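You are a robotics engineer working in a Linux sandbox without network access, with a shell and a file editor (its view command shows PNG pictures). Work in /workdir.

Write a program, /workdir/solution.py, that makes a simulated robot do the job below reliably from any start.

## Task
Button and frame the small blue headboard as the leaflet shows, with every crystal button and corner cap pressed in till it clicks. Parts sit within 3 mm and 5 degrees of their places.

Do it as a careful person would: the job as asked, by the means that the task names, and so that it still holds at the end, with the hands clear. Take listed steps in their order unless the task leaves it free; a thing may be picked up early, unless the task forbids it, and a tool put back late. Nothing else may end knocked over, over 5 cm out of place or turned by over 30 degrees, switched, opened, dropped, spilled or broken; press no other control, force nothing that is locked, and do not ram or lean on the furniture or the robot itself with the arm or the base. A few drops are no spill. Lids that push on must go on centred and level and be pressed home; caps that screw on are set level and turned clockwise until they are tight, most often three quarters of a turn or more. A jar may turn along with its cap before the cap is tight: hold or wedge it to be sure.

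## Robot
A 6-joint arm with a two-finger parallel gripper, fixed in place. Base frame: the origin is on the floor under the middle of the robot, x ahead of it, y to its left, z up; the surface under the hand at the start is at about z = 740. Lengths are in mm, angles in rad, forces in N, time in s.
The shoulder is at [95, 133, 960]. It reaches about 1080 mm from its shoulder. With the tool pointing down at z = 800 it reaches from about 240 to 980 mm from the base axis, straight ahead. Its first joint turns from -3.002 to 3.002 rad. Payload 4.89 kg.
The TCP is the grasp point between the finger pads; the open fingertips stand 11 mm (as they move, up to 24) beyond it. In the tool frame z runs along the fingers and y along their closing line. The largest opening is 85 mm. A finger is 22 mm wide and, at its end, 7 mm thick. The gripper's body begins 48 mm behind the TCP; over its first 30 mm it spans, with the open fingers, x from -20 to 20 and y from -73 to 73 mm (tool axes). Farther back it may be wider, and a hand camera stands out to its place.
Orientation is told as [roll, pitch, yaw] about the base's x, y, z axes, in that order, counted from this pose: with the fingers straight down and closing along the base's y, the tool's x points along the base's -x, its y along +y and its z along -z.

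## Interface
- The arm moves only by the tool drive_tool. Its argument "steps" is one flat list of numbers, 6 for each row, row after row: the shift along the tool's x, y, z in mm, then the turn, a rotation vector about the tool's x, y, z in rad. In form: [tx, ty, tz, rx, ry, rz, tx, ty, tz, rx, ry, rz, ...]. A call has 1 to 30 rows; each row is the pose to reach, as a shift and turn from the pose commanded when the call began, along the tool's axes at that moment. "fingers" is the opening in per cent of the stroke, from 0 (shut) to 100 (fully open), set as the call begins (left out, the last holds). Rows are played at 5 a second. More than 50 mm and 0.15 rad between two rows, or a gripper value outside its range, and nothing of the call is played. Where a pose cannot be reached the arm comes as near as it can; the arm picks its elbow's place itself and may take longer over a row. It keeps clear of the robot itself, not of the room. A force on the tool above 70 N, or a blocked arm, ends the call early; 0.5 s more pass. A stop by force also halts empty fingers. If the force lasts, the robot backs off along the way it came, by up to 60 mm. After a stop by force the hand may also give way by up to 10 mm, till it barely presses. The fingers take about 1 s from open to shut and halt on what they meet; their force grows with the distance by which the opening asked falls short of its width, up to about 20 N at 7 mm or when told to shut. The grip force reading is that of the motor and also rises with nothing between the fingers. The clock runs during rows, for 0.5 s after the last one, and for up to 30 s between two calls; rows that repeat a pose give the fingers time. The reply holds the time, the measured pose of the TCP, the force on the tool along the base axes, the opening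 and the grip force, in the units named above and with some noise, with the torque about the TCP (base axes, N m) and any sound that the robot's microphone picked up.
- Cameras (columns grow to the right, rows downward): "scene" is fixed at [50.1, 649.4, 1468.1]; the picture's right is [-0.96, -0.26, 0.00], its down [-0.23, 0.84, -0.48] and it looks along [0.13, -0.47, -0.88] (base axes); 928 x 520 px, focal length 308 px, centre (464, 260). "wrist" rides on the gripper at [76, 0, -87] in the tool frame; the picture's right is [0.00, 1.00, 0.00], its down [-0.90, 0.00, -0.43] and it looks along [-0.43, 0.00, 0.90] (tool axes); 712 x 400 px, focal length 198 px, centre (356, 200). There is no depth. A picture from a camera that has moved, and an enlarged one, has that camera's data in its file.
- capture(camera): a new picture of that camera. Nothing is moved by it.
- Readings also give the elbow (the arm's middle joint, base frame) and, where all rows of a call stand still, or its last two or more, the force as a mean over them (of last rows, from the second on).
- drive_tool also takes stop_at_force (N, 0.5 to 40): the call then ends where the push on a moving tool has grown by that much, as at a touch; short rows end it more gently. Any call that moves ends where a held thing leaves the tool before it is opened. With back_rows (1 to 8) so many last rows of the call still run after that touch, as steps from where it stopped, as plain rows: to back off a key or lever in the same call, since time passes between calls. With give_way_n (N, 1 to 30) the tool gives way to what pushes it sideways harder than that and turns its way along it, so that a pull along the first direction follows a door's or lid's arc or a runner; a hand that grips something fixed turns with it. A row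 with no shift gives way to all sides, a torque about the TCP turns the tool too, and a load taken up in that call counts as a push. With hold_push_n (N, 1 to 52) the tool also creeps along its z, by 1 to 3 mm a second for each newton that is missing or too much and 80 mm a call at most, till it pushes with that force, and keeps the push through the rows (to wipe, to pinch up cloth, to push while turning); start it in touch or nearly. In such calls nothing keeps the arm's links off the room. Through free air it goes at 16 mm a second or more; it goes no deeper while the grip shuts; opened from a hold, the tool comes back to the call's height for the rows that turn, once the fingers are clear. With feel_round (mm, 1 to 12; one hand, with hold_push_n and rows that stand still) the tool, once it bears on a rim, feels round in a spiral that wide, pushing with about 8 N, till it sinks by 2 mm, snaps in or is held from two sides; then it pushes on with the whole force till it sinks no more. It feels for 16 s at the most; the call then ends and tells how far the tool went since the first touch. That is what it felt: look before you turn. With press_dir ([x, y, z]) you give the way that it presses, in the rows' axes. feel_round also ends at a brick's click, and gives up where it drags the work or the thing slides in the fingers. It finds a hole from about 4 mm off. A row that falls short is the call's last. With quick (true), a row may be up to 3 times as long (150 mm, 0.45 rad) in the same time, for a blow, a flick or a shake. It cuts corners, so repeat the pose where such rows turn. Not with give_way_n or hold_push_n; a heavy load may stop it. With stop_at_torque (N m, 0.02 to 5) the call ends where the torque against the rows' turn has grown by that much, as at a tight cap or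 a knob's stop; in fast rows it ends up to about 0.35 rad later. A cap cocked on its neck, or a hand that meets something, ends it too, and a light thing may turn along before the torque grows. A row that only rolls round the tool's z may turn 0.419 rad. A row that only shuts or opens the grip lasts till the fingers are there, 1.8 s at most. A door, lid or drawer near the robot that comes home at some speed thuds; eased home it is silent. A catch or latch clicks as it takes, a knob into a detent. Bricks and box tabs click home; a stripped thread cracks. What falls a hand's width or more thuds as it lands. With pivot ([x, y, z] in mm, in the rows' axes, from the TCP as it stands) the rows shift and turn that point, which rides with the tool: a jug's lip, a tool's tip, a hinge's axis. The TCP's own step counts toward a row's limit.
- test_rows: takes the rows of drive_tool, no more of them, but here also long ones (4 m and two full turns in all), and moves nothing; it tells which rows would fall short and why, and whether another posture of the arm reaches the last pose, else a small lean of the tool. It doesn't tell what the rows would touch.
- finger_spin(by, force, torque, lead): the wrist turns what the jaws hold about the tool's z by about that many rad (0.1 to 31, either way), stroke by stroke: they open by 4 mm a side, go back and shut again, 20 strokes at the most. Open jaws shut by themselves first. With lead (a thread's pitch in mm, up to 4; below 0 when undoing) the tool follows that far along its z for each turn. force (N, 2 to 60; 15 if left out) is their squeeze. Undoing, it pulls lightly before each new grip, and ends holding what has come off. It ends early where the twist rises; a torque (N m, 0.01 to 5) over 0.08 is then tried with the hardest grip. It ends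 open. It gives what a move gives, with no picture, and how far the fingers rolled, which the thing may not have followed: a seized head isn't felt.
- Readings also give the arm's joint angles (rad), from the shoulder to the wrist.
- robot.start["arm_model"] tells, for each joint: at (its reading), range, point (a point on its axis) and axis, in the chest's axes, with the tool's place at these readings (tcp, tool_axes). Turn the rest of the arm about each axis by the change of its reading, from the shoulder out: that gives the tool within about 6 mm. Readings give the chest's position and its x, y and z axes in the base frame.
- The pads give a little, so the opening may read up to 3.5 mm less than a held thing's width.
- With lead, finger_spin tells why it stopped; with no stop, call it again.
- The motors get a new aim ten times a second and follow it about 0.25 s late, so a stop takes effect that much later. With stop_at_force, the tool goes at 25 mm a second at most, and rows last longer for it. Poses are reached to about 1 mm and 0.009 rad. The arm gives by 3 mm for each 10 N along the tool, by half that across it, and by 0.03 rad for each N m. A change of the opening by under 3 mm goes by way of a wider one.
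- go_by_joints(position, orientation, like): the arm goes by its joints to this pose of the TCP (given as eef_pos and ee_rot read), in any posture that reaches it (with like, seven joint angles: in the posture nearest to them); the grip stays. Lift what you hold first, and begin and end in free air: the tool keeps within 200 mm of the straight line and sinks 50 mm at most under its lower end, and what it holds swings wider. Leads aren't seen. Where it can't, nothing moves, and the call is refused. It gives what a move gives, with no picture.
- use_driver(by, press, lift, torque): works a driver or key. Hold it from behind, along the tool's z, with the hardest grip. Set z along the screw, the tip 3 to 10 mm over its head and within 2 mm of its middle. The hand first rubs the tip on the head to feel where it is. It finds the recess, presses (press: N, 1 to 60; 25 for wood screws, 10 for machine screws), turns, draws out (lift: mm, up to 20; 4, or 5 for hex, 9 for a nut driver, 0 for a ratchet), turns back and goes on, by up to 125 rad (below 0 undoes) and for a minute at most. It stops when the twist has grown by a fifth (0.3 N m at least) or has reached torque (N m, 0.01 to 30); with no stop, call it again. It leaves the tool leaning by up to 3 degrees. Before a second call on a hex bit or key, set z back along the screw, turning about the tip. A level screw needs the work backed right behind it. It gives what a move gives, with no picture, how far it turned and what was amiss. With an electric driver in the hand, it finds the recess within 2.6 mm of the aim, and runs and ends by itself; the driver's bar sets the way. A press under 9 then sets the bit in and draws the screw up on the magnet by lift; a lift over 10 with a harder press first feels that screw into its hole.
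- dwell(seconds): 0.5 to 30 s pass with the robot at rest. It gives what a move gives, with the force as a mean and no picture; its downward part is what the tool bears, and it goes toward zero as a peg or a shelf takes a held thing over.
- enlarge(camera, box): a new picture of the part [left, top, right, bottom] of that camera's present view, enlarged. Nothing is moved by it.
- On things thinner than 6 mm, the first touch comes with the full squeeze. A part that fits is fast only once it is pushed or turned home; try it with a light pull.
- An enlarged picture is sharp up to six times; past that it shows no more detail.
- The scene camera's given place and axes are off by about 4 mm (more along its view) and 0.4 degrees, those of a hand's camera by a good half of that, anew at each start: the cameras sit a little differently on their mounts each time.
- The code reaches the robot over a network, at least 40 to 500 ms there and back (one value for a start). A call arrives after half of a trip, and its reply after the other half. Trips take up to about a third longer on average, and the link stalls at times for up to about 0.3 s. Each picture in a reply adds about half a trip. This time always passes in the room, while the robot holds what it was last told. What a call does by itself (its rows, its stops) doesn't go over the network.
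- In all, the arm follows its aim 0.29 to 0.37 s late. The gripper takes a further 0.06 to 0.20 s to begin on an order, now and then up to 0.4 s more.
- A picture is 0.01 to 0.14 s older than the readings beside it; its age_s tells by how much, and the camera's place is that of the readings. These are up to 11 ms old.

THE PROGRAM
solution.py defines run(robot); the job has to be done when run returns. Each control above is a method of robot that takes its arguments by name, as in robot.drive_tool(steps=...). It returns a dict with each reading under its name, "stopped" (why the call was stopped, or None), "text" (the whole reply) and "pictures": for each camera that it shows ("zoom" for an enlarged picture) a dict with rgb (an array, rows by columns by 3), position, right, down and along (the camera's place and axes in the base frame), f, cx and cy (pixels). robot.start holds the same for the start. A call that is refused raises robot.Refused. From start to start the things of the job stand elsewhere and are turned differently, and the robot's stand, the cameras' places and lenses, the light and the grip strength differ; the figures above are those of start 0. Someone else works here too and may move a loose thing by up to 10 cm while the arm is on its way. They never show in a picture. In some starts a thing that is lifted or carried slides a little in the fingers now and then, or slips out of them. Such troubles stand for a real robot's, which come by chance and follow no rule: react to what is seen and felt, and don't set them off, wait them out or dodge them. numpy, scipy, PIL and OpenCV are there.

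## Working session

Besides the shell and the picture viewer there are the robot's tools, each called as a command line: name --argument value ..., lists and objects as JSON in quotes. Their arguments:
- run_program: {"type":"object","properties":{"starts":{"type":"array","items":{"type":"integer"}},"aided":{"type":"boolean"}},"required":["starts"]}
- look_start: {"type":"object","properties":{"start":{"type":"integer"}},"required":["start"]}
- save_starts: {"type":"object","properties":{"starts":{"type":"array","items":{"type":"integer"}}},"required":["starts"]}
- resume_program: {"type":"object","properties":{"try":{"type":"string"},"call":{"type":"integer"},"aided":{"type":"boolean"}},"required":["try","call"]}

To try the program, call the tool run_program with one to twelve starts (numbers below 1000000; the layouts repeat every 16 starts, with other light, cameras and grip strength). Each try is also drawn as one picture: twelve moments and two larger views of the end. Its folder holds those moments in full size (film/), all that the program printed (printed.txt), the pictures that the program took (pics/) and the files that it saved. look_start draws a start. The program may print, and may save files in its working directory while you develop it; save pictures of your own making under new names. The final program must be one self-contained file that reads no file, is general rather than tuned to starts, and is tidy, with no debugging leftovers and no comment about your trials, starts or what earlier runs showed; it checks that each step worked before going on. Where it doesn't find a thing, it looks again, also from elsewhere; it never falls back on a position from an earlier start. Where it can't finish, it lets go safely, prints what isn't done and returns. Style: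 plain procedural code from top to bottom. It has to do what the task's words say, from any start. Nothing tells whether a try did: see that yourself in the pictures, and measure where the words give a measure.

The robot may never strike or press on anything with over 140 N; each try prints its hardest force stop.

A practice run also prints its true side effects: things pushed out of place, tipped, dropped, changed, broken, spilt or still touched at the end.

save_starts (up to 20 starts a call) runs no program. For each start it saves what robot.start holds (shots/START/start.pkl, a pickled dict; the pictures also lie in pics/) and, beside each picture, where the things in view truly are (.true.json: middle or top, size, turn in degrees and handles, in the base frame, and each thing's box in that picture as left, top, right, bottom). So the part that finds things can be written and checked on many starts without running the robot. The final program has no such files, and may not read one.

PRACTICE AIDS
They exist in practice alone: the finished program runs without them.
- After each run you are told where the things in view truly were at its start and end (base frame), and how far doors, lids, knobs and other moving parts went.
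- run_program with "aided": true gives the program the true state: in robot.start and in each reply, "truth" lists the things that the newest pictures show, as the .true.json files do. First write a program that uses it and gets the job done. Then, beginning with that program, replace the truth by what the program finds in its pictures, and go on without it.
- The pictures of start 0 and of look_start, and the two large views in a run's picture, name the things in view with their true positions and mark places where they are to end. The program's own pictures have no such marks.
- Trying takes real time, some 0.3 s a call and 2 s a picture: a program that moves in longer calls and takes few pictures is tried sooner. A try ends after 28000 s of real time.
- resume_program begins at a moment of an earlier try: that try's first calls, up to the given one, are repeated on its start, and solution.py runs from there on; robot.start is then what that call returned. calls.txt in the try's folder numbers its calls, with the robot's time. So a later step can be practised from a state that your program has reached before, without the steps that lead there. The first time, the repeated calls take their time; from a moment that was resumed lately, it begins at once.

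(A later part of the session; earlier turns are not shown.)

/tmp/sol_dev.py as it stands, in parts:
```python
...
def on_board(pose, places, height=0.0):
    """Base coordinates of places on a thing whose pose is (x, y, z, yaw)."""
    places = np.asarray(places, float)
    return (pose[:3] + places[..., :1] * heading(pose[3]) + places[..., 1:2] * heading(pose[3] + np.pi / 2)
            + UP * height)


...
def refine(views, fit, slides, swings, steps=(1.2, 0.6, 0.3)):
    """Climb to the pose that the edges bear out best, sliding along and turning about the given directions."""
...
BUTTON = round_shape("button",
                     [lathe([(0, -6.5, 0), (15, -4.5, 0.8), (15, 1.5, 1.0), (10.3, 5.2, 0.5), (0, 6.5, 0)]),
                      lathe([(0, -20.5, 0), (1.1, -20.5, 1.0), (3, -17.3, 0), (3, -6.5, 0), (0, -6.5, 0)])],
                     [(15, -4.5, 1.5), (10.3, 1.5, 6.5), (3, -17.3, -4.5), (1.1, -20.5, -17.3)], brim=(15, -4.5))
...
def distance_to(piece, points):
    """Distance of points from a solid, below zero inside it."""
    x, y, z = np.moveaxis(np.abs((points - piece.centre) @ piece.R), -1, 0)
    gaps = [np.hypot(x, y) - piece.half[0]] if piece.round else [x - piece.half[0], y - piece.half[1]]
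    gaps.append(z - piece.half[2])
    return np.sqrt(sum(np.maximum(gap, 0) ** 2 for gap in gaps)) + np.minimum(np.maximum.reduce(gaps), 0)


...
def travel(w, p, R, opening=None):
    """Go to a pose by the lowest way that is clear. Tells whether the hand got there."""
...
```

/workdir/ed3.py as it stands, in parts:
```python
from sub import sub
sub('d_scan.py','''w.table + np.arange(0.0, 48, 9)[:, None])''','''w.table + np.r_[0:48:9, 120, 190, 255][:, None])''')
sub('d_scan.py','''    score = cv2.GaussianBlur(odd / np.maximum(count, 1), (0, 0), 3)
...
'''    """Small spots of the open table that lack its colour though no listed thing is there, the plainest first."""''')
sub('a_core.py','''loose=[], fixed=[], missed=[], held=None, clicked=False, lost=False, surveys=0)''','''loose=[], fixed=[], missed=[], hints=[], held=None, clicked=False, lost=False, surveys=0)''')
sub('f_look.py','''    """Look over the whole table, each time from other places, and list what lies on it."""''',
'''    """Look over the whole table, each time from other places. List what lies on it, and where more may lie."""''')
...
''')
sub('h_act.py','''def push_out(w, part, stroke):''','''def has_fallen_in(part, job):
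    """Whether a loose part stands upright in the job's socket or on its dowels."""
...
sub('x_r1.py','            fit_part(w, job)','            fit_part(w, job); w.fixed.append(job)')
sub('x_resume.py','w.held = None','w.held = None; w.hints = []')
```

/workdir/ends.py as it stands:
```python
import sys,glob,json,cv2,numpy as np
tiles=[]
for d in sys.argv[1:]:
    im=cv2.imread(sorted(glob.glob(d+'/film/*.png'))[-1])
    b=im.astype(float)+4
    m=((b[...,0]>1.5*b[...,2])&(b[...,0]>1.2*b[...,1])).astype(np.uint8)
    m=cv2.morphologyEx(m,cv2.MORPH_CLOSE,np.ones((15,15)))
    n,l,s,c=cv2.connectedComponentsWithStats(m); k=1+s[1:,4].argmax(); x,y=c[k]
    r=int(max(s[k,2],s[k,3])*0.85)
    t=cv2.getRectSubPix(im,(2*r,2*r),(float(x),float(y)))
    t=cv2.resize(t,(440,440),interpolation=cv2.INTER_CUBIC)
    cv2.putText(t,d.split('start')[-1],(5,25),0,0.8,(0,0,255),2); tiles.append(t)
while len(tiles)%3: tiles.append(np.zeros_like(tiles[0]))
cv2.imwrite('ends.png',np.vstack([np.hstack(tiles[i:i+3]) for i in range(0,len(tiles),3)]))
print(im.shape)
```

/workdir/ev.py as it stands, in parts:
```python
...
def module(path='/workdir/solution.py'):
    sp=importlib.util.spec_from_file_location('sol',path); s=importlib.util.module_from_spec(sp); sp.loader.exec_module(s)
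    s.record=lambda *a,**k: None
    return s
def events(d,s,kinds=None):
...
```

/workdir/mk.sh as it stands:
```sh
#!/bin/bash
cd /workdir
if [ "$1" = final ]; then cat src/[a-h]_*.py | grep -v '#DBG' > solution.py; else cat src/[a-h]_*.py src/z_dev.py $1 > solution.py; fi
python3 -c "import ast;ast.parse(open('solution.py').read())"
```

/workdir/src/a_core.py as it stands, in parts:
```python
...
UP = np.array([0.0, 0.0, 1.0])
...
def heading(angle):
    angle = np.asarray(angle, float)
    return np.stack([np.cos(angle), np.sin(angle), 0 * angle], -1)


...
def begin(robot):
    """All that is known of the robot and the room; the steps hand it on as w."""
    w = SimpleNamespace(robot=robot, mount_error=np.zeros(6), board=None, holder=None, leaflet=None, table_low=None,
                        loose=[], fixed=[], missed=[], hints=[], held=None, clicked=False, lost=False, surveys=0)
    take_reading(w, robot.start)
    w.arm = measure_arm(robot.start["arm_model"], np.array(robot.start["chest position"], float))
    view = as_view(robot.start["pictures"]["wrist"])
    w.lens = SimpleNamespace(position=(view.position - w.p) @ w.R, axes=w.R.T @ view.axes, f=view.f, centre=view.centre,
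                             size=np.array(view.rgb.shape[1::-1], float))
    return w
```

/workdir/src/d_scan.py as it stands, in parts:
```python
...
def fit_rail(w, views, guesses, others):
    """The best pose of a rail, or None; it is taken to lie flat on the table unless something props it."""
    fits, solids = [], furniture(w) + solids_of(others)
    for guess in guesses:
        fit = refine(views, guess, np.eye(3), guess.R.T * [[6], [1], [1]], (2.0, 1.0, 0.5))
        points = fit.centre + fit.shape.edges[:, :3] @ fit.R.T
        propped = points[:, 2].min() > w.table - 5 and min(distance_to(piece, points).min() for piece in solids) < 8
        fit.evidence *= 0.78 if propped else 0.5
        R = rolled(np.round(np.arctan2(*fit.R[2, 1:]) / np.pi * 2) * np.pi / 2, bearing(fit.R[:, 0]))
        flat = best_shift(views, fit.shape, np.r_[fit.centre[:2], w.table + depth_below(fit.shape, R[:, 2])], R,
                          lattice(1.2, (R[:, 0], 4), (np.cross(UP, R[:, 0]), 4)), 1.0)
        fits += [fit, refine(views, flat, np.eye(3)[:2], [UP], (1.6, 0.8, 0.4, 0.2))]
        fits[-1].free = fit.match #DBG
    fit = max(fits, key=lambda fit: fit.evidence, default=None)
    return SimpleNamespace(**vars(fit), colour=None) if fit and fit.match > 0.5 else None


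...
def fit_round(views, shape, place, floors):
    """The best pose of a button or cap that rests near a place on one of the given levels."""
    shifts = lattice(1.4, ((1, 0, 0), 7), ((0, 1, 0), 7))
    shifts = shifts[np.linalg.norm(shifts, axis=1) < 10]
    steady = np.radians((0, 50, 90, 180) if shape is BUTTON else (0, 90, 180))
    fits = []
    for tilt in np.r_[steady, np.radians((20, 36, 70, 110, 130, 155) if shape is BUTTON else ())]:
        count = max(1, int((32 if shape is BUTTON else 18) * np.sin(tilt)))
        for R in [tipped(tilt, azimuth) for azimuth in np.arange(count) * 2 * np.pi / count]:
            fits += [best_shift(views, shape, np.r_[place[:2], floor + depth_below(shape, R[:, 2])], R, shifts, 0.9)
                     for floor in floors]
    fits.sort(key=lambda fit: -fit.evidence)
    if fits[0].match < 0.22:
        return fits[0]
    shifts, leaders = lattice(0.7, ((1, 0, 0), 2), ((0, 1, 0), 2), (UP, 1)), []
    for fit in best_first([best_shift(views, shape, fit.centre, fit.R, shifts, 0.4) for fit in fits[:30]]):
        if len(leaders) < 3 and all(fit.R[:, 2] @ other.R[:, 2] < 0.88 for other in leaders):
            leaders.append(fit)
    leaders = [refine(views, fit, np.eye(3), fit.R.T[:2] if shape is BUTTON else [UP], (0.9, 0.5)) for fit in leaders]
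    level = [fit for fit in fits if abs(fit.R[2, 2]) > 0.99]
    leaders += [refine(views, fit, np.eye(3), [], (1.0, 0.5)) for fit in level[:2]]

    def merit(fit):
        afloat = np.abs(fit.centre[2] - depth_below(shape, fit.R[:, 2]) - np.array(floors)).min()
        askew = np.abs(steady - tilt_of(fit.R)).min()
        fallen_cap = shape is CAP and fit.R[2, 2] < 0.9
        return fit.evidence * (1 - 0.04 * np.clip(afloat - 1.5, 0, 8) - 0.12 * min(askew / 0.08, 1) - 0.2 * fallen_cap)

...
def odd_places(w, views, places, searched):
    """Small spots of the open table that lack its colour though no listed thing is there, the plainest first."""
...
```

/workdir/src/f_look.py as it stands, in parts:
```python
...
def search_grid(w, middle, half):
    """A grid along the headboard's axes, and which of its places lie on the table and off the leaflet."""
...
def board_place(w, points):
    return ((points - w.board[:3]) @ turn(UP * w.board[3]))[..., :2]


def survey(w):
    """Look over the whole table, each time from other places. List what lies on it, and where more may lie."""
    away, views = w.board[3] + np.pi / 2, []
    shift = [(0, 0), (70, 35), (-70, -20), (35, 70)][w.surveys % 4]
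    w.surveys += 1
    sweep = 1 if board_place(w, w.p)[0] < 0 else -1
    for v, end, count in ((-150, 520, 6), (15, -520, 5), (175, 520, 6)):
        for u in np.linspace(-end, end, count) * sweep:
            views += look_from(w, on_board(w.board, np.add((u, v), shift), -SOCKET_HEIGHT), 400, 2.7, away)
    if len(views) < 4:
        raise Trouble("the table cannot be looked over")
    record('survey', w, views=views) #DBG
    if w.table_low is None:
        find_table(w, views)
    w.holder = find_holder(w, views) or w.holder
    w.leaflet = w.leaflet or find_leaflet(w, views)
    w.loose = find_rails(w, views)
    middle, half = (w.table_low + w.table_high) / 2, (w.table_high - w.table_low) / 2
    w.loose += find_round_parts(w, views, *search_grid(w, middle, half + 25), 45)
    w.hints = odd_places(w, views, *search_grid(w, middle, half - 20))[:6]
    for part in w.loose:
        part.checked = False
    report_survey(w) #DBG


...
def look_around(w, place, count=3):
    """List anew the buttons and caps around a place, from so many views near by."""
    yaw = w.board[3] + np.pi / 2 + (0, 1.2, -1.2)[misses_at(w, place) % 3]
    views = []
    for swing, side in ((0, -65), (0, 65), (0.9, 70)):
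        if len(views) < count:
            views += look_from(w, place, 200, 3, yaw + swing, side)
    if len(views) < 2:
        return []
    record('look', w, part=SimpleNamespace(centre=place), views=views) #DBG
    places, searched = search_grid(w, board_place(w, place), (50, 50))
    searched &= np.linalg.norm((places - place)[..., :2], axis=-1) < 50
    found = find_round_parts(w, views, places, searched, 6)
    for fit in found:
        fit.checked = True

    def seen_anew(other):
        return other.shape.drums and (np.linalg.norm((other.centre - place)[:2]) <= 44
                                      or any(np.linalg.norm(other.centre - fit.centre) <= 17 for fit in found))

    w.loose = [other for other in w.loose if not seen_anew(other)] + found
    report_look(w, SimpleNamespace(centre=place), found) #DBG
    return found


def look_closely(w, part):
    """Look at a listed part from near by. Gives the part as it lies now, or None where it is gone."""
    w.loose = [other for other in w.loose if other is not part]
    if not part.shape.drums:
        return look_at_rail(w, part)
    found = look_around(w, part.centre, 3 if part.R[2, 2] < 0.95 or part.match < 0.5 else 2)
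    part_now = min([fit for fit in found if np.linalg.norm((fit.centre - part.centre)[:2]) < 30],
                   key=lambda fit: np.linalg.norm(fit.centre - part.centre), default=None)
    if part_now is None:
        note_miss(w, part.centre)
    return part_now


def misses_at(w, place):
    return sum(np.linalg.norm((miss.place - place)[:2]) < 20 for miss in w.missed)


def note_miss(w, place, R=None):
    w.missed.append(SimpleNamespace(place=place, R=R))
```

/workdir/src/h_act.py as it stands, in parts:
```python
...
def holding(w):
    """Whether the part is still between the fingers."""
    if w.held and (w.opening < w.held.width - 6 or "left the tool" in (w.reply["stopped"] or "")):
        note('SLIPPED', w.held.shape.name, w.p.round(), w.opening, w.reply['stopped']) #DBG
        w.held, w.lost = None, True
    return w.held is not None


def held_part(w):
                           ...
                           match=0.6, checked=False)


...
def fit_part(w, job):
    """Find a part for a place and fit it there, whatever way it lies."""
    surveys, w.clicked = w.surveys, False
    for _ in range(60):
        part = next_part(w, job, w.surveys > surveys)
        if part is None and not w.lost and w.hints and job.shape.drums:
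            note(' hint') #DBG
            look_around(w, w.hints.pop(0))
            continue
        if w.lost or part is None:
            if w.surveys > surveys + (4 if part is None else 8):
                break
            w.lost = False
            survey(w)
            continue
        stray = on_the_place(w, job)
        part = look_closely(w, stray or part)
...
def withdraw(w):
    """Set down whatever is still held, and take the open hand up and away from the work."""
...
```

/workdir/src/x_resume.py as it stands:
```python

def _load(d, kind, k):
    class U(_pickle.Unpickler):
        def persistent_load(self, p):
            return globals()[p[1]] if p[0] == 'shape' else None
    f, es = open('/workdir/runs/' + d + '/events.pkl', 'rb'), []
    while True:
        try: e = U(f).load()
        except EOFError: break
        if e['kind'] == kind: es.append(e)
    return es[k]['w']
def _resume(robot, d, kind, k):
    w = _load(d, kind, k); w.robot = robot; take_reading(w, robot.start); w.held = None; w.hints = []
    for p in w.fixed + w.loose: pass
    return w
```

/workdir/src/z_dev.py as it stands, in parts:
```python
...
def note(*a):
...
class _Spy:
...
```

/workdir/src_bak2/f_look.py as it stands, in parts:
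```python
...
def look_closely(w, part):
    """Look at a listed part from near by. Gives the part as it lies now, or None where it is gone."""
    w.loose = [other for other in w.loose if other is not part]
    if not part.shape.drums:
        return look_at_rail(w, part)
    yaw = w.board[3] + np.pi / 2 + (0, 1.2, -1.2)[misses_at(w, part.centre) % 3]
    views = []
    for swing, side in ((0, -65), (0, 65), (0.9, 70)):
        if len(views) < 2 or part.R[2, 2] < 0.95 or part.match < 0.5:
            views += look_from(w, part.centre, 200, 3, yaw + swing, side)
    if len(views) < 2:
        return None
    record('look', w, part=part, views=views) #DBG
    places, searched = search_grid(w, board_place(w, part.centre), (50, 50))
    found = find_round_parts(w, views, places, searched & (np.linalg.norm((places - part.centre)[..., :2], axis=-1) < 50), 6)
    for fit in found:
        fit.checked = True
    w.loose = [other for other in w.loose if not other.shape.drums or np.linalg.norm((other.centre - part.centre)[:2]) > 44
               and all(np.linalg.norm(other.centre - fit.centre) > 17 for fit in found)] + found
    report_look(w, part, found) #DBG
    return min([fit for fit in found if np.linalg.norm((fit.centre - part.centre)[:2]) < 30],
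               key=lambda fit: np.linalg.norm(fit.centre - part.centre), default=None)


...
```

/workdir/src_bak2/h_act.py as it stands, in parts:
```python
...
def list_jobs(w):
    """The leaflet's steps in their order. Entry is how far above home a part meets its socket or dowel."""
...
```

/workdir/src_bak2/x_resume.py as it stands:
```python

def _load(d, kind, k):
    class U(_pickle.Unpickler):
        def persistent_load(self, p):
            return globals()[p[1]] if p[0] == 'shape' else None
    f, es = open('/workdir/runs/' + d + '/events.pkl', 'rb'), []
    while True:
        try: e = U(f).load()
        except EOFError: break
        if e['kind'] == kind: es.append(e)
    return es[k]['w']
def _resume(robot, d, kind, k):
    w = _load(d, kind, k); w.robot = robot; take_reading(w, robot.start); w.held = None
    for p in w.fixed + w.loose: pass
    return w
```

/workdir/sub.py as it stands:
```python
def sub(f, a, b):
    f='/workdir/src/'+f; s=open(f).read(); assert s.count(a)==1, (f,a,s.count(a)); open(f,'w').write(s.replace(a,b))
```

resume_program --try "022_start110" --call 510 --aided true

```text
start 110: the program ran to its end; ended at 1098 s after 76 calls; force stops 0; side effects: none; picture: runs/025_start110/film.png
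truly, at the start (base frame, mm): long frame rail middle [922.0, 67.0, 752.0], turned 45.0 degrees; short frame rail middle [842.0, 171.0, 752.0], turned 51.0 degrees; long frame rail middle [989.0, -37.0, 752.0], turned 24.0 degrees; short frame rail middle [825.0, 65.0, 752.0], turned 47.0 degrees; clear crystal button middle [276.0, 551.0, 754.0], turned -69.0 degrees; clear crystal button middle [314.0, 730.0, 750.0], turned -98.0 degrees; clear crystal button middle [314.0, 373.0, 754.0], turned -18.0 degrees; clear crystal button middle [349.0, 504.0, 754.0], turned -150.0 degrees; clear crystal button middle [295.0, 479.0, 754.0], turned -12.0 degrees; clear crystal button middle [462.0, 405.0, 754.0], turned 8.0 degrees; amber crystal button middle [370.0, 349.0, 754.0], turned -147.0 degrees; amber crystal button middle [630.0, 578.0, 754.0], turned -60.0 degrees; amber crystal button middle [264.0, 633.0, 754.0], turned 143.0 degrees; amber crystal button middle [529.0, 703.0, 754.0], turned -92.0 degrees; corner cap middle [297.0, 400.0, 748.0], turned -116.0 degrees; corner cap middle [333.0, 747.0, 748.0], turned 168.0 degrees
truly, at the end (base frame, mm): long frame rail middle [739.0, 385.0, 764.0], turned 135.0 degrees; short frame rail middle [842.0, 171.0, 752.0], turned 51.0 degrees; long frame rail middle [582.0, 228.0, 764.0], turned 135.0 degrees; short frame rail middle [548.0, 417.0, 764.0], turned 45.0 degrees; clear crystal button middle [651.0, 393.0, 768.0], turned -96.0 degrees; clear crystal button middle [573.0, 316.0, 768.0], turned -105.0 degrees; clear crystal button middle [669.0, 220.0, 768.0], turned -48.0 degrees; clear crystal button middle [747.0, 297.0, 768.0], turned -177.0 degrees; clear crystal button middle [732.0, 234.0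, 768.0], turned -58.0 degrees; clear crystal button middle [588.0, 379.0, 768.0], turned -8.0 degrees; amber crystal button middle [636.0, 331.0, 768.0], turned -161.0 degrees; amber crystal button middle [699.0, 345.0, 768.0], turned -73.0 degrees; amber crystal button middle [621.0, 268.0, 768.0], turned 99.0 degrees; amber crystal button middle [684.0, 282.0, 768.0], turned -122.0 degrees; corner cap middle [297.0, 400.0, 748.0], turned -116.0 degrees; corner cap middle [231.0, 578.0, 748.0], turned 163.0 degrees
                                                                                                                                                                                                                                                                                                                                                                                                                                                                                                                                                                                                                                                                                                                                                                                                                                                                                                                                                                                                                                                                                                                                                                                                                                                                                                                                                                                                                                                                                                                                                                                                                                                                                                                                                                                                                                                                                                                                                     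                                                                                                                                                                                                                                                                                                                                                                                                                                                                                                                                                                                                                                           end
```

```bash
cd /workdir; grep -v ' bar ' runs/025_start110/printed.txt | sed 's/  */ /g' | grep -vE '^ (cap) ' | cut -c1-130
```

```text
JOB 11 long rail 934.8
SURVEY call 34 table [-595. -230.] [595. 370.] holder [-335. 45.] leaflet [ 44. 213.]
 hints [array([-513., -102.]), array([285., 350.]), array([-575., 190.]), array([-198., 322.]), array([ 75., 132.])]
 sho [225 33] t0 m0.91 e[ 0.1 0.7 -0.1] g0.00 b0.00 f0.98
 sho [287 -54] t0 m0.91 e[ 0.1 0.5 -0.1] g0.00 b0.00 f0.99
 lon [ 1 -109] t0 m0.76 WRONG(long f t0 [ 1.4 1.3 -12.1]) g0.00 b0.00 f0.86
 look 40 [ 1. -109.] lon [ 1 -110] t0 m0.99 e[ 0.7 0.1 -0.6]
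 fallen in
 press 8 height -0.5 [-0.5 0.5 0.8] True False
JOB 12 short rail 1040.1
 look 51 [287. -54.] sho [287 -54] t0 m0.93 e[ 0.1 0.5 -0.1]
 grasp ('direct', 'lean 0 T 0 open 40 room 6.2')
 hover 0.98 [-0. 0.2 0. ]
 down [ 0.2 -0.3 -0.3] [-0.2 0.6 -0.4] False
 grip 27.9 [ 0.9 -0.5 0.4]
 insert (0, 0) height 4.3 stop 4.0 [ 0.1 0.7 -0.5] False False lean 0.0
 press 8 height -0.3 [-1. 1.5 0.2] True False
 end
```

```bash
cd /workdir; python3 - <<'EOF'
from sub import sub
sub('d_scan.py','''        fits += [fit, refine(views, flat, np.eye(3)[:2], [UP], (1.6, 0.8, 0.4, 0.2))]
        fits[-1].free = fit.match #DBG
''','''        fits.append(fit)
        if min(distance_to(piece, flat.centre) for piece in solids) > 5:
            fits.append(refine(views, flat, np.eye(3)[:2], [UP], (1.6, 0.8, 0.4, 0.2)))
''')
EOF
cat > src/x_drop.py <<'EOF'

_drive, _rng, _drops = drive, np.random.default_rng(), []
def drive(w, poses, opening=None, **o):
    if w.held and len(poses) > 5 and not o and len(w.fixed) not in _drops and _rng.random() < 0.33:
        _drops.append(len(w.fixed))
        k = int(len(poses) * np.sqrt(_rng.random()))
        k = min(max(k, 1), len(poses) - 1)
        _drive(w, poses[:k])
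        note('FORCED DROP', w.held.shape.name, board_place(w, held_part(w).centre).round(), round(held_part(w).centre[2] - w.table))
        _drive(w, (poses[k:] + poses[-1:] * 3)[:3], opening=42)
        return _drive(w, [(w.p, w.R)] * 3, opening=0)
    return _drive(w, poses, opening, **o)
EOF
./mk.sh src/x_drop.py
```

```text
(no output)
```

run_program --starts '[112,117,122,127]' --aided true

```text
start 112: the program ran to its end; ended at 2555 s after 1258 calls; force stops 0; side effects: hb clear on the floor; picture: runs/026_start112/film.png
truly, at the start (base frame, mm): long frame rail middle [813.0, 47.0, 752.0], turned -134.0 degrees; short frame rail middle [474.0, 155.0, 752.0], turned -36.0 degrees; long frame rail middle [946.0, 58.0, 752.0], turned 38.0 degrees; short frame rail middle [790.0, 113.0, 752.0], turned 48.0 degrees; clear crystal button middle [303.0, 489.0, 754.0], turned 105.0 degrees; clear crystal button middle [220.0, 492.0, 754.0], turned -111.0 degrees; clear crystal button middle [180.0, 484.0, 754.0], turned -44.0 degrees; clear crystal button middle [188.0, 611.0, 754.0], turned -70.0 degrees; clear crystal button middle [345.0, 397.0, 754.0], turned 142.0 degrees; clear crystal button middle [271.0, 392.0, 754.0], turned 21.0 degrees; amber crystal button middle [509.0, 641.0, 754.0], turned -113.0 degrees; amber crystal button middle [291.0, 668.0, 754.0], turned -94.0 degrees; amber crystal button middle [462.0, 477.0, 754.0], turned 89.0 degrees; amber crystal button middle [574.0, 573.0, 754.0], turned 148.0 degrees; corner cap middle [258.0, 441.0, 748.0], turned -124.0 degrees; corner cap middle [128.0, 501.0, 748.0], turned -63.0 degrees
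truly, at the end (base frame, mm): long frame rail middle [808.0, 54.0, 752.0], turned -131.0 degrees; short frame rail middle [474.0, 155.0, 752.0], turned -36.0 degrees; long frame rail middle [946.0, 58.0, 752.0], turned 38.0 degrees; short frame rail middle [790.0, 113.0, 752.0], turned 48.0 degrees; clear crystal button middle [676.0, 297.0, 768.0], turned 74.0 degrees; clear crystal button middle [598.0, 220.0, 768.0], turned 83.0 degrees; clear crystal button middle [517.0, 379.0, 768.0], turned 161.0 degrees; clear crystal button middle [-101.0, 683.0, 10.0], turned 155.0 degrees; clear crystal button middle [661.0, 234.0, 768.0], turned 149.0 degrees; clear crystal button middle [580.0, 394.0, 768.0], turned 8.0 degrees; amber crystal button middle [565.0, 331.0, 768.0], turned -143.0 degrees; amber crystal button middle [628.0, 345.0, 768.0], turned -140.0 degrees; amber crystal button middle [613.0, 283.0, 768.0], turned 58.0 degrees; amber crystal button middle [550.0, 268.0, 768.0], turned 106.0 degrees; corner cap middle [258.0, 441.0, 748.0], turned -124.0 degrees; corner cap middle [128.0, 501.0, 748.0], turned -63.0 degrees
                                                                                                                                                                                                                                                                                                                                                                                                                                                                                                                                                                                                                                                                                                                                                                                                                                                                                                                                                                                                                                                                                                                                                                                                                                                                                        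                                                                                                                                                                                                                                                                                                                                                                                                                                                                                                                                                                                                                                                                                                                                                                                                                                                                                                                                                                                                                                                                                                                                                                                                                                                                                                        end

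start 117: the program ran to its end; ended at 2692 s after 1426 calls; force stops 0; side effects: none; picture: runs/026_start117/film.png
truly, at the start (base frame, mm): long frame rail middle [881.0, -33.0, 752.0], turned 48.0 degrees; short frame rail middle [836.0, 92.0, 752.0], turned 52.0 degrees; long frame rail middle [1027.0, -24.0, 752.0], turned 36.0 degrees; short frame rail middle [847.0, 12.0, 752.0], turned 43.0 degrees; clear crystal button middle [177.0, 433.0, 750.0], turned -131.0 degrees; clear crystal button middle [391.0, 323.0, 754.0], turned 4.0 degrees; clear crystal button middle [430.0, 379.0, 754.0], turned -124.0 degrees; clear crystal button middle [219.0, 520.0, 754.0], turned 67.0 degrees; clear crystal button middle [494.0, 607.0, 754.0], turned -92.0 degrees; clear crystal button middle [371.0, 404.0, 754.0], turned 57.0 degrees; amber crystal button middle [303.0, 330.0, 754.0], turned -136.0 degrees; amber crystal button middle [614.0, 523.0, 754.0], turned -47.0 degrees; amber crystal button middle [297.0, 590.0, 754.0], turned -118.0 degrees; amber crystal button middle [292.0, 497.0, 754.0], turned -24.0 degrees; corner cap middle [251.0, 363.0, 748.0], turned 63.0 degrees; corner cap middle [748.0, 404.0, 748.0], turned 148.0 degrees
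truly, at the end (base frame, mm): long frame rail middle [582.0, 156.0, 764.0], turned 135.0 degrees; short frame rail middle [549.0, 344.0, 764.0], turned 45.0 degrees; long frame rail middle [739.0, 313.0, 764.0], turned 135.0 degrees; short frame rail middle [772.0, 125.0, 764.0], turned 45.0 degrees; clear crystal button middle [732.0, 163.0, 768.0], turned -155.0 degrees; clear crystal button middle [747.0, 226.0, 768.0], turned -11.0 degrees; clear crystal button middle [670.0, 148.0, 768.0], turned -156.0 degrees; clear crystal button middle [588.0, 307.0, 768.0], turned 13.0 degrees; clear crystal button middle [651.0, 322.0, 768.0], turned -122.0 degrees; clear crystal button middle [573.0, 244.0, 768.0], turned -56.0 degrees; amber crystal button middle [621.0, 196.0, 768.0], turned 178.0 degrees; amber crystal button middle [699.0, 274.0, 768.0], turned -62.0 degrees; amber crystal button middle [684.0, 211.0, 768.0], turned -146.0 degrees; amber crystal button middle [636.0, 259.0, 768.0], turned 107.0 degrees; corner cap middle [849.0, 204.0, 786.0], turned 18.0 degrees; corner cap middle [693.0, 46.0, 785.0], turned 131.0 degrees
                                                                                                                                                                                                                                                                                                                                                                                                                                                                                                                                                                                                                                                                                                                                                                                                                                                                                                                                                                                                                                                                                                                                                                                                                                                                                    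                                                                                                                                                                                                                                                                                                                                                                                                                                                                                                                                                                                                                                                                                                                                                                                                                                                                                                                                                                                                                                                                                                                                                                                                                                                                                                            end

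start 122: the program ran to its end; ended at 3806 s after 1856 calls; force stops 0; side effects: none; picture: runs/026_start122/film.png
truly, at the start (base frame, mm): long frame rail middle [982.0, -54.0, 752.0], turned 26.0 degrees; short frame rail middle [825.0, 154.0, 752.0], turned 50.0 degrees; long frame rail middle [866.0, 16.0, 752.0], turned 40.0 degrees; short frame rail middle [862.0, 100.0, 752.0], turned 45.0 degrees; clear crystal button middle [234.0, 588.0, 754.0], turned 20.0 degrees; clear crystal button middle [448.0, 426.0, 754.0], turned -175.0 degrees; clear crystal button middle [291.0, 519.0, 754.0], turned 74.0 degrees; clear crystal button middle [438.0, 279.0, 754.0], turned -34.0 degrees; clear crystal button middle [491.0, 694.0, 754.0], turned 164.0 degrees; clear crystal button middle [563.0, 682.0, 754.0], turned -15.0 degrees; amber crystal button middle [655.0, 553.0, 754.0], turned -98.0 degrees; amber crystal button middle [363.0, 477.0, 754.0], turned -2.0 degrees; amber crystal button middle [313.0, 657.0, 754.0], turned 79.0 degrees; amber crystal button middle [274.0, 652.0, 750.0], turned 53.0 degrees; corner cap middle [286.0, 630.0, 748.0], turned -64.0 degrees; corner cap middle [629.0, 569.0, 748.0], turned -57.0 degrees
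truly, at the end (base frame, mm): long frame rail middle [581.0, 228.0, 764.0], turned -45.0 degrees; short frame rail middle [770.0, 196.0, 764.0], turned 45.0 degrees; long frame rail middle [739.0, 385.0, 764.0], turned 135.0 degrees; short frame rail middle [549.0, 416.0, 764.0], turned 45.0 degrees; clear crystal button middle [651.0, 394.0, 768.0], turned -25.0 degrees; clear crystal button middle [573.0, 316.0, 768.0], turned -23.0 degrees; clear crystal button middle [588.0, 379.0, 768.0], turned 55.0 degrees; clear crystal button middle [732.0, 234.0, 768.0], turned -48.0 degrees; clear crystal button middle [747.0, 297.0, 768.0], turned 135.0 degrees; clear crystal button middle [669.0, 220.0, 768.0], turned -133.0 degrees; amber crystal button middle [699.0, 345.0, 768.0], turned -113.0 degrees; amber crystal button middle [621.0, 268.0, 768.0], turned 131.0 degrees; amber crystal button middle [636.0, 331.0, 768.0], turned 33.0 degrees; amber crystal button middle [684.0, 283.0, 768.0], turned -11.0 degrees; corner cap middle [691.0, 118.0, 785.0], turned -139.0 degrees; corner cap middle [849.0, 274.0, 786.0], turned 121.0 degrees
                                                                                                                                                                                                                                                                                                                                                                                                                                                                                                                                                                                                                                                                                                                                                                                                                                                                                                                                                                                                                                                                                                                                                                                                                                                                                    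                                                                                                                                                                                                                                                                                                                                                                                                                                                                                                                                                                                                                                                                                                                                                                                                                                                                                                                                                                                                                                                                                                                                                                                                                                                                                                            end

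start 127: the program ran to its end; ended at 2911 s after 1721 calls; force stops 0; side effects: none; picture: runs/026_start127/film.png
truly, at the start (base frame, mm): long frame rail middle [822.0, 165.0, 752.0], turned 60.0 degrees; short frame rail middle [981.0, 56.0, 752.0], turned -147.0 degrees; long frame rail middle [904.0, 119.0, 752.0], turned 45.0 degrees; short frame rail middle [523.0, 249.0, 752.0], turned -37.0 degrees; clear crystal button middle [354.0, 450.0, 754.0], turned 162.0 degrees; clear crystal button middle [429.0, 835.0, 754.0], turned -91.0 degrees; clear crystal button middle [512.0, 774.0, 754.0], turned 23.0 degrees; clear crystal button middle [223.0, 713.0, 754.0], turned -80.0 degrees; clear crystal button middle [465.0, 542.0, 754.0], turned 41.0 degrees; clear crystal button middle [410.0, 487.0, 754.0], turned 108.0 degrees; amber crystal button middle [212.0, 578.0, 754.0], turned 99.0 degrees; amber crystal button middle [309.0, 533.0, 754.0], turned -108.0 degrees; amber crystal button middle [379.0, 581.0, 754.0], turned -49.0 degrees; amber crystal button middle [276.0, 634.0, 754.0], turned 1.0 degrees; corner cap middle [245.0, 776.0, 748.0], turned -55.0 degrees; corner cap middle [537.0, 715.0, 748.0], turned 147.0 degrees
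truly, at the end (base frame, mm): long frame rail middle [704.0, 489.0, 764.0], turned 134.0 degrees; short frame rail middle [734.0, 300.0, 764.0], turned -135.0 degrees; long frame rail middle [546.0, 334.0, 764.0], turned 135.0 degrees; short frame rail middle [515.0, 523.0, 764.0], turned 45.0 degrees; clear crystal button middle [633.0, 325.0, 768.0], turned -11.0 degrees; clear crystal button middle [538.0, 421.0, 768.0], turned 33.0 degrees; clear crystal button middle [553.0, 484.0, 768.0], turned 13.0 degrees; clear crystal button middle [696.0, 339.0, 768.0], turned -125.0 degrees; clear crystal button middle [616.0, 499.0, 768.0], turned 26.0 degrees; clear crystal button middle [711.0, 402.0, 768.0], turned 93.0 degrees; amber crystal button middle [585.0, 373.0, 768.0], turned -71.0 degrees; amber crystal button middle [648.0, 388.0, 768.0], turned -137.0 degrees; amber crystal button middle [601.0, 436.0, 768.0], turned -53.0 degrees; amber crystal button middle [664.0, 450.0, 768.0], turned -27.0 degrees; corner cap middle [594.0, 601.0, 785.0], turned -101.0 degrees; corner cap middle [813.0, 379.0, 786.0], turned 113.0 degrees
                                                                                                                                                                                                                                                                                                                                                                                                                                                                                                                                                                                                                                                                                                                                                                                                                                                                                                                                                                                                                                                                                                                                                                                                                                                                                    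                                                                                                                                                                                                                                                                                                                                                                                                                                                                                                                                                                                                                                                                                                                                                                                                                                                                                                                                                                                                                                                                                                                                                                                                                                                                                                            end
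```

```bash
cd /workdir; for s in 112 117 122 127; do echo == $s; grep -E "FORCED|Not fin|framed|HEARD|STOP|fallen|^real" runs/026_start$s/printed.txt | sed 's/  */ /g; s/FORCED DROP/D/' | cut -c1-70 | tr '\n' ';'; echo; awk '/^JOB/{if(n>2||l>5)printf "%s: %d surveys %d looks; ", j,n,l; j=$2; n=0; l=0} /^SURVEY/{n++} /^ look/{l++} END{printf "%s: %d surveys %d looks\n", j,n,l}' runs/026_start$s/printed.txt; done
```

```text
== 112
D button [-202. 177.] 52;D button [-192. 175.] 69;D button [46. 43.] 69;D button [-498. -73.] 41;D button [-571. -81.] 48; HEARD ['heard: thud'];D button [-390. -133.] 60;Not finished: no clear button could be fitted. Still to fit: 1 x clear;real 4695 cpu 2075;
6: 1 surveys 6 looks; 9: 5 surveys 23 looks
== 117
D button [-402. 11.] 74;D button [-446. -73.] 32;D button [-34. 2.] 68;D button [-352. -109.] 51; STOP 500 stopped in row 10: the held thing left the tool; the command;D button [-515. -106.] 42;D button [-394. -109.] 57;D long rail [ -1. 112.] 147; HEARD ['heard: thud']; fallen in;D short rail [-47. 6.] 81;D cap [-304. -148.] 31;The headboard is buttoned and framed.;real 4534 cpu 1881;
3: 2 surveys 12 looks; 17: 0 surveys 1 looks
== 122
D button [-18. -13.] 69;D button [-316. -131.] 71;D button [-329. -68.] 62;D button [ 25. -15.] 69;D button [-335. 198.] 76;D button [-375. -130.] 59;D button [-258. -123.] 46;D long rail [483. -27.] 45;D long rail [483. -28.] 68;D cap [ 49. -33.] 73;Not finished: no cap could be fitted. Still to fit: 1 x cap;real 6152 cpu 2834;
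2: 1 surveys 10 looks; 9: 1 surveys 8 looks; 17: 5 surveys 36 looks
== 127
D button [-241. -82.] 73;D button [-137. -21.] 72;D button [-41. -63.] 68;D button [-439. 157.] 53;D button [-426. 163.] 70;D button [-443. -130.] 35;D long rail [405. -7.] 46;D long rail [410. -7.] 45;D short rail [504. 4.] 67;D short rail [259. 1.] 66;D cap [-276. 149.] 20;D cap [-526. -16.] 64;The headboard is buttoned and framed.;real 5343 cpu 2299;
17: 0 surveys 1 looks
```

```bash
cd /workdir; grep -B12 -A1 "DROP button \[-571" runs/026_start112/printed.txt | grep -vE "hover|down|seated|press" | sed 's/  */ /g' | cut -c1-120; echo; awk '/^JOB 17/{f=1} f' runs/026_start122/printed.txt | grep -vE " bar |hover|seated" | sed 's/  */ /g; s/array//g; s/ f0.00//' | cut -c1-120 | head -42
```

```text
 sink 10.5 [ 0.1 -0.6 1.2] [-3.3 -5.5 5.6]
 insert ((-1.4562305898749053), (1.0580134541264519)) height 2.2 stop 1.0 [-3.3 -5.5 5.6] False False lean 1.0
JOB 6 clear button 1071.7
 look 588 [-414. -166.] cap [-463 -192] t0 m1.05 e[-0.9 0.1 0.5] | ?but [-390 -133] t180 m0.67 e[-0.1 -1.9 0.2]
 look 594 [-611. 192.] 
 look 600 [-572. -79.] clbut [-573 -80] t89 m0.51 e[-0.9 -0.9 0.3]
 grasp ('direct', 'lean 59 T 29 open 42 room 3.0')
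 grip 29.2 [-0.1 0. 0.5]
FORCED DROP button [-571. -81.] 48
 HEARD ['heard: thud']

JOB 17 cap 2858.0
 hint
 look 1474 [-190. 115.] 
 hint
 look 1480 [-185. -68.] 
 hint
 look 1486 [-180. -105.] 
 hint
 look 1492 [-460. 10.] 
 hint
 look 1498 [-463. 70.] 
 hint
 look 1504 [-198. -22.] 
SURVEY call 1538 table [-595. -230.] [590. 370.] holder [-335. 45.] leaflet [ 28. 223.]
 hints [([-187., 115.]), ([-460., -3.]), ([-462., 90.]), ([-185., -68.]), ([-198., -5.]), ([272., 350.])]
 ambut [ 49 -26] t52 m0.45 WRONG(corner t165 [2.1 5.6 6.1]) g0.12 b0.01
 clbut [-608 -62] t54 m0.36 FALSE g0.08 b0.00
 clbut [-609 -103] t47 m0.34 FALSE g0.05 b0.00
 hint
 look 1544 [-187. 115.] 
 hint
 look 1550 [-460. -3.] 
 hint
 look 1556 [-462. 90.] 
 hint
 look 1562 [-185. -68.] 
 hint
 look 1568 [-198. -5.] 
 hint
 look 1574 [272. 350.] 
SURVEY call 1608 table [-595. -230.] [590. 370.] holder [-335. 45.] leaflet [ 28. 223.]
 hints [([-190., 115.]), ([-460., 5.]), ([-187., -65.]), ([-460., 92.]), ([-195., -18.]), ([270., 325.])]
 clbut [ 49 -26] t36 m0.46 WRONG(corner t165 [1.1 5.1 4.1]) g0.11 b0.02
 clbut [-610 184] t50 m0.37 FALSE g0.10 b0.00
 ?but [-602 -120] t114 m0.31 FALSE g0.06 b0.00
 ?but [-585 -241] t125 m0.31 FALSE g0.08 b0.00
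 ?but [-601 -162] t112 m0.30 FALSE g0.06 b0.00
 hint
 look 1614 [-190. 115.] 
 hint
 look 1620 [-460. 5.] 
 hint
```

```bash
cd /workdir; python3 ends.py runs/026_start122
```

```text
(400, 640, 3)
```

View /workdir/ends.png

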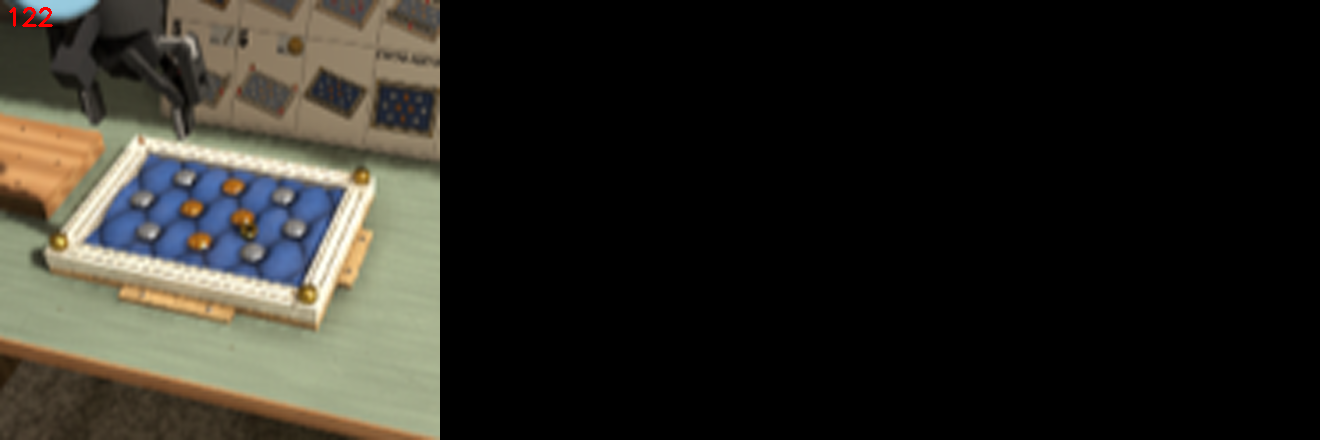

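```bash
cd /workdir; cat > ed4.py <<'EOF'
from sub import sub
sub('a_core.py','''loose=[], fixed=[], missed=[], hints=[], held=None, clicked=False, lost=False, surveys=0)''','''loose=[], fixed=[], missed=[], hints=[], slips=[], held=None, clicked=False, lost=False,
                        surveys=0)''')
sub('f_look.py','''    w.hints = odd_places(w, views, *search_grid(w, middle, half - 20))[:6]
''','''    doubtful = [part.centre for part in w.loose if part.shape.drums and 0.38 < part.match < 0.7]
    hints = w.slips[-1:] + doubtful + odd_places(w, views, *search_grid(w, middle, half - 20))
    w.hints = sorted(hints, key=lambda place: misses_at(w, place))[:8]
''')
sub('f_look.py','''    part_now = min([fit for fit in found if np.linalg.norm((fit.centre - part.centre)[:2]) < 30],
                   key=lambda fit: np.linalg.norm(fit.centre - part.centre), default=None)
    if part_now is None:
        note_miss(w, part.centre)
    return part_now
''','''    return min([fit for fit in found if np.linalg.norm((fit.centre - part.centre)[:2]) < 30],
               key=lambda fit: np.linalg.norm(fit.centre - part.centre), default=None)
''')
sub('f_look.py','''    for fit in found:
        fit.checked = True

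''','''    for fit in found:
        fit.checked = True
    if not found:
        note_miss(w, place)

''')
sub('h_act.py','''        w.held, w.lost = None, True
''','''        w.held, w.lost = None, True
        w.slips.append(np.r_[w.p[:2], w.table + 25])
''')
sub('h_act.py','''            look_around(w, w.hints.pop(0))
''','''            look_around(w, w.hints[0])
            note_miss(w, w.hints.pop(0))
''')
sub('f_look.py','''    if not found:
        note_miss(w, place)

''','''
''')
sub('f_look.py','''    return min([fit for fit in found if np.linalg.norm((fit.centre - part.centre)[:2]) < 30],
               key=lambda fit: np.linalg.norm(fit.centre - part.centre), default=None)
''','''    found = [fit for fit in found if np.linalg.norm((fit.centre - part.centre)[:2]) < 30]
    if not found:
        note_miss(w, part.centre)
    return min(found, key=lambda fit: np.linalg.norm(fit.centre - part.centre), default=None)
''')
sub('d_scan.py','''(20, 36, 70, 110, 130, 155) if shape is BUTTON else ())]''','''(20, 36, 70, 110, 130, 155) if shape is BUTTON else (155,))]''')
sub('d_scan.py','''    leaders = [refine(views, fit, np.eye(3), fit.R.T[:2] if shape is BUTTON else [UP], (0.9, 0.5)) for fit in leaders]
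''','''    leaders = [refine(views, fit, np.eye(3), fit.R.T[:2] if shape is BUTTON or fit.R[2, 2] < -0.5 else [UP], (0.9, 0.5))
               for fit in leaders]
''')
sub('x_resume.py','w.hints = []','w.hints = []; w.slips = []')
EOF
python3 ed4.py; cat > src/x_r6.py <<'EOF'
_drive, _rng, _drops = drive, np.random.default_rng(), []
_insert = insert
def insert(w, job):
    if _drops.count(len(w.fixed)) < 2 and len(_drops) < 7:
        _drops.append(len(w.fixed))
        p = on_board(w.board, _rng.uniform([-140, -100], [140, 100]), 45)
        travel(w, p - w.R @ w.held.offset, w.R)
        note('FORCED DROP', w.held.shape.name, board_place(w, held_part(w).centre).round(), round(held_part(w).centre[2] - w.table))
        _drive(w, [(w.p + k * heading(_rng.uniform(0, 6.3)) * 12, w.R) for k in (1, 2, 2)], opening=42)
        _drive(w, [(w.p, w.R)] * 3, opening=0)
        return holding(w)
    return _insert(w, job)
def run(robot):
    robot = _Spy(robot)
    w = _resume(robot, '022_start108', 'look', KK)
    w.lost = True
    try:
        for job in list_jobs(w)[len(w.fixed):]:
            note('JOB', len(w.fixed), job.name, w.reply['clock'])
            fit_part(w, job); w.fixed.append(job)
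    except Trouble as t: print(t)
    withdraw(w); print(' ' * 3000 + 'end')
EOF
./mk.sh; python3 - <<'EOF'
import ev
s=ev.module()
print([(k,e.n,len(e.w.fixed)) for k,e in enumerate(ev.events('runs/022_start108',s,['look']))][-7:])
EOF
```

```text
[(8, 353, 8), (9, 393, 9), (10, 571, 14), (11, 605, 15), (12, 609, 15), (13, 643, 16), (14, 713, 17)]
```

```bash
cd /workdir; sed -i 's/KK/10/' src/x_r6.py; ./mk.sh "src/x_resume.py src/x_r6.py"
```

```text
(no output)
```

resume_program --try "022_start108" --call 571 --aided true

```text
start 108: the program ran to its end; ended at 2455 s after 762 calls; force stops 0; side effects: none; picture: runs/027_start108/film.png
truly, at the start (base frame, mm): long frame rail middle [941.0, 105.0, 752.0], turned 42.0 degrees; short frame rail middle [866.0, 180.0, 752.0], turned 45.0 degrees; long frame rail middle [1015.0, 43.0, 752.0], turned -143.0 degrees; short frame rail middle [890.0, 133.0, 752.0], turned 45.0 degrees; clear crystal button middle [544.0, 769.0, 754.0], turned -162.0 degrees; clear crystal button middle [750.0, 525.0, 754.0], turned -11.0 degrees; clear crystal button middle [301.0, 515.0, 754.0], turned -16.0 degrees; clear crystal button middle [363.0, 745.0, 754.0], turned -54.0 degrees; clear crystal button middle [294.0, 670.0, 754.0], turned 63.0 degrees; clear crystal button middle [691.0, 579.0, 754.0], turned 31.0 degrees; amber crystal button middle [317.0, 578.0, 754.0], turned -29.0 degrees; amber crystal button middle [409.0, 400.0, 754.0], turned 172.0 degrees; amber crystal button middle [612.0, 658.0, 754.0], turned -123.0 degrees; amber crystal button middle [467.0, 474.0, 754.0], turned -142.0 degrees; corner cap middle [345.0, 488.0, 748.0], turned 118.0 degrees; corner cap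 middle [243.0, 638.0, 748.0], turned -127.0 degrees
truly, at the end (base frame, mm): long frame rail middle [616.0, 264.0, 764.0], turned 135.0 degrees; short frame rail middle [586.0, 453.0, 764.0], turned 45.0 degrees; long frame rail middle [775.0, 420.0, 764.0], turned 135.0 degrees; short frame rail middle [805.0, 231.0, 764.0], turned 45.0 degrees; clear crystal button middle [704.0, 255.0, 768.0], turned 152.0 degrees; clear crystal button middle [608.0, 351.0, 768.0], turned -27.0 degrees; clear crystal button middle [782.0, 332.0, 768.0], turned -44.0 degrees; clear crystal button middle [687.0, 429.0, 768.0], turned -93.0 degrees; clear crystal button middle [767.0, 269.0, 768.0], turned 17.0 degrees; clear crystal button middle [624.0, 414.0, 768.0], turned 16.0 degrees; amber crystal button middle [656.0, 303.0, 768.0], turned -76.0 degrees; amber crystal button middle [734.0, 380.0, 768.0], turned 157.0 degrees; amber crystal button middle [698.0, 717.0, 754.0], turned 7.0 degrees; amber crystal button middle [671.0, 366.0, 768.0], turned -160.0 degrees; corner cap middle [507.0, 374.0, 785.0], turned 120.0 degrees; corner cap middle [647.0, 424.0, 777.0], turned -106.0 degrees
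                                                                                                                                                                                                                                                                                                                                                                                                                                                                                                                                                                                                                                                                                                                                                                                                                                                                                                                                                                                                                                                                                                                                                                                                                                                                                                                                                                                                                                                                                                                                                                                                                                                                                                                                                                                                                                                                                                                                                                                                                                                                                                                                                                                                                                                                                                                                                                                                                                                                                                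                                                                                                end
```

```bash
cd /workdir; grep -vE " bar |hover|seated|hints|  down.*False|  hold|press.*True True|SLIPPED|laid|^    .*(e\[|FALSE)" runs/027_start108/printed.txt | sed 's/  */ /g; s/array//g; s/ f0.00//; s/table .*//; s/ e\[[^]]*\]//g; s/^\( grip [0-9.]*\).*/\1/' | cut -c1-110 | head -120
```

```text
JOB 14 cap 836.6
SURVEY call 34 
 look 38 [-529. -113.] cap [-529 -113] t0 m1.03
 grasp ('direct', 'lean 0 T 0 open 34 room 3.5')
 grip 21.9
FORCED DROP cap [-94. 6.] 73
SURVEY call 89 
 ambut [-93 24] t45 m0.58 WRONG(corner t158 [-2.4 2.6 -2.6]) g0.09 b0.00
 look 93 [-277. -165.] cap [-277 -165] t0 m1.03 FALSE
 grasp ('direct', 'lean 0 T 0 open 34 room 4.2')
 grip 21.7
FORCED DROP cap [78. 11.] 73
SURVEY call 149 
 ambut [-94 24] t31 m0.38 WRONG(corner t158 [-2.8 -4.1 3.4]) g0.08 b0.01
 look 153 [-351. -146.] cap [-350 -146] t0 m1.00
 grasp ('direct', 'lean 0 T 0 open 34 room 3.0')
 grip 21.7
 insert (0, 0) height 0.9 stop 0.0 [1.1 2.9 0.3] False False lean 0.0
JOB 15 cap 1152.0
 look 189 [-355. 243.] cap [-356 242] t0 m0.99 FALSE
 grasp ('direct', 'lean 9 T 9 open 34 room 3.0')
 grip 21.7
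FORCED DROP cap [-33. -24.] 74
 press 14 height -9.1 [-3.5 -0.6 8.5] False False
SURVEY call 248 
 ambut [-96 26] t31 m0.45 WRONG(corner t159 [-3. -0.6 -0.8]) g0.08 b0.04
 look 254 [-26. -24.] cap [-26 -25] t89 m0.76 FALSE
 grasp ('aside', 'lean 15 T 89 open 27 room 2.0')
 grip 21.3
 lay [288. -69.] tilt 90.0 lean 0.0 drop 0.0
 look 285 [286. -71.] cap [289 -74] t0 m0.72 FALSE
 grasp ('direct', 'lean 0 T 0 open 34 room 5.4')
 grip 21.4
FORCED DROP cap [28. 57.] 74
SURVEY call 341 
 ambut [-96 26] t37 m0.48 WRONG(corner t159 [-4.1 -0.1 0.7]) g0.06 b0.05
 look 345 [48. 26.] cap [47 26] t0 m0.72 FALSE
 grasp ('direct', 'lean 0 T 0 open 34 room 3.5')
 down [-0.1 0.4 -2.3] [-0.1 -0.2 -0.9] True
 grip 22.5
 sink 14.6 [-0.4 -1.5 14.8] [-0.3 -1.3 1.2]
 insert (0, 0) height 16.8 stop 2.0 [-0.3 -1.3 1.2] True False lean 27.0
 lay [ 289. -114.] tilt 20.0 lean 7.0 drop 2.3
 look 382 [ 285. -110.] cap [ 287 -112] t89 m0.68 FALSE
 grasp ('direct', 'lean 55 T 34 open 34 room 3.9')
 grip 21.7
 insert (0, 0) height 3.4 stop 1.0 [-0.8 -0.4 1.1] True False lean 35.0
JOB 16 cap 1543.2
 hint
 look 420 [21. 36.] 
 hint
 look 426 [-265. 266.] ?but [-265 266] t180 m0.83
 hint
 look 432 [-96. 26.] ambut [-96 26] t36 m0.45 WRONG(corner t159 [-3.8 -0.5 0.8])
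 hint
 hint
 look 440 [-230. 365.] 
SURVEY call 474 
 ambut [-93 23] t50 m0.57 WRONG(corner t159 [-2.1 3.8 -0.6]) g0.09 b0.00
 hint
 look 481 [267. 310.] 
 hint
 look 488 [-227. 300.] ?but [-266 266] t180 m0.80
 hint
 look 494 [21. 36.] 
 hint
 look 500 [-265. 266.] ?but [-265 266] t180 m0.72
 hint
 look 506 [-93. 23.] ambut [-91 27] t27 m0.39 WRONG(corner t159 [ 7.1 -0.6 2.1])
SURVEY call 540 
 ambut [-94 23] t31 m0.39 WRONG(corner t159 [-2.8 -4.1 5.1]) g0.08 b0.01
 hint
 look 547 [-218. 318.] 
 hint
 hint
 look 555 [-225. 365.] 
 hint
 look 561 [21. 36.] 
 hint
 look 567 [-265. 266.] ?but [-266 266] t180 m0.77
 hint
 look 573 [-94. 23.] ?but [-95 24] t166 m0.42 WRONG(corner t159 [-3.1 0.2 4.7])
SURVEY call 607 
 hint
 look 613 [-212. 325.] 
 hint
 look 620 [265. 348.] 
 hint
 look 626 [21. 36.] 
 hint
 look 632 [-265. 265.] ?but [-265 266] t180 m0.85
SURVEY call 666 
 ambut [-95 25] t40 m0.47 WRONG(corner t159 [-3.8 -1.3 2.8]) g0.04 b0.03
 hint
 look 674 [-230. 365.] 
 hint
 look 680 [-95. 25.] ambut [-96 25] t36 m0.45 WRONG(corner t159 [-3.9 -0.8 -0.2])
 hint
 hint
 look 688 [21. 36.] 
 hint
 look 694 [-265. 266.] ?but [-266 266] t177 m0.66
SURVEY call 728 
 ambut [-93 23] t45 m0.55 WRONG(corner t159 [-2.8 2.8 1.4]) g0.08 b0.00
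 hint
 look 735 [267. 312.] 
 hint
 look 743 [-230. 305.] ?but [-266 266] t180 m0.77
 hint
 look 749 [-93. 23.] ambut [-92 28] t31 m0.38 WRONG(corner t159 [ 6.8 -1. -0.5])
 hint
 look 755 [21. 36.] 
 hint
 look 761 [-265. 266.] ?but [-266 266] t180 m0.74
no cap could be fitted
 end
```

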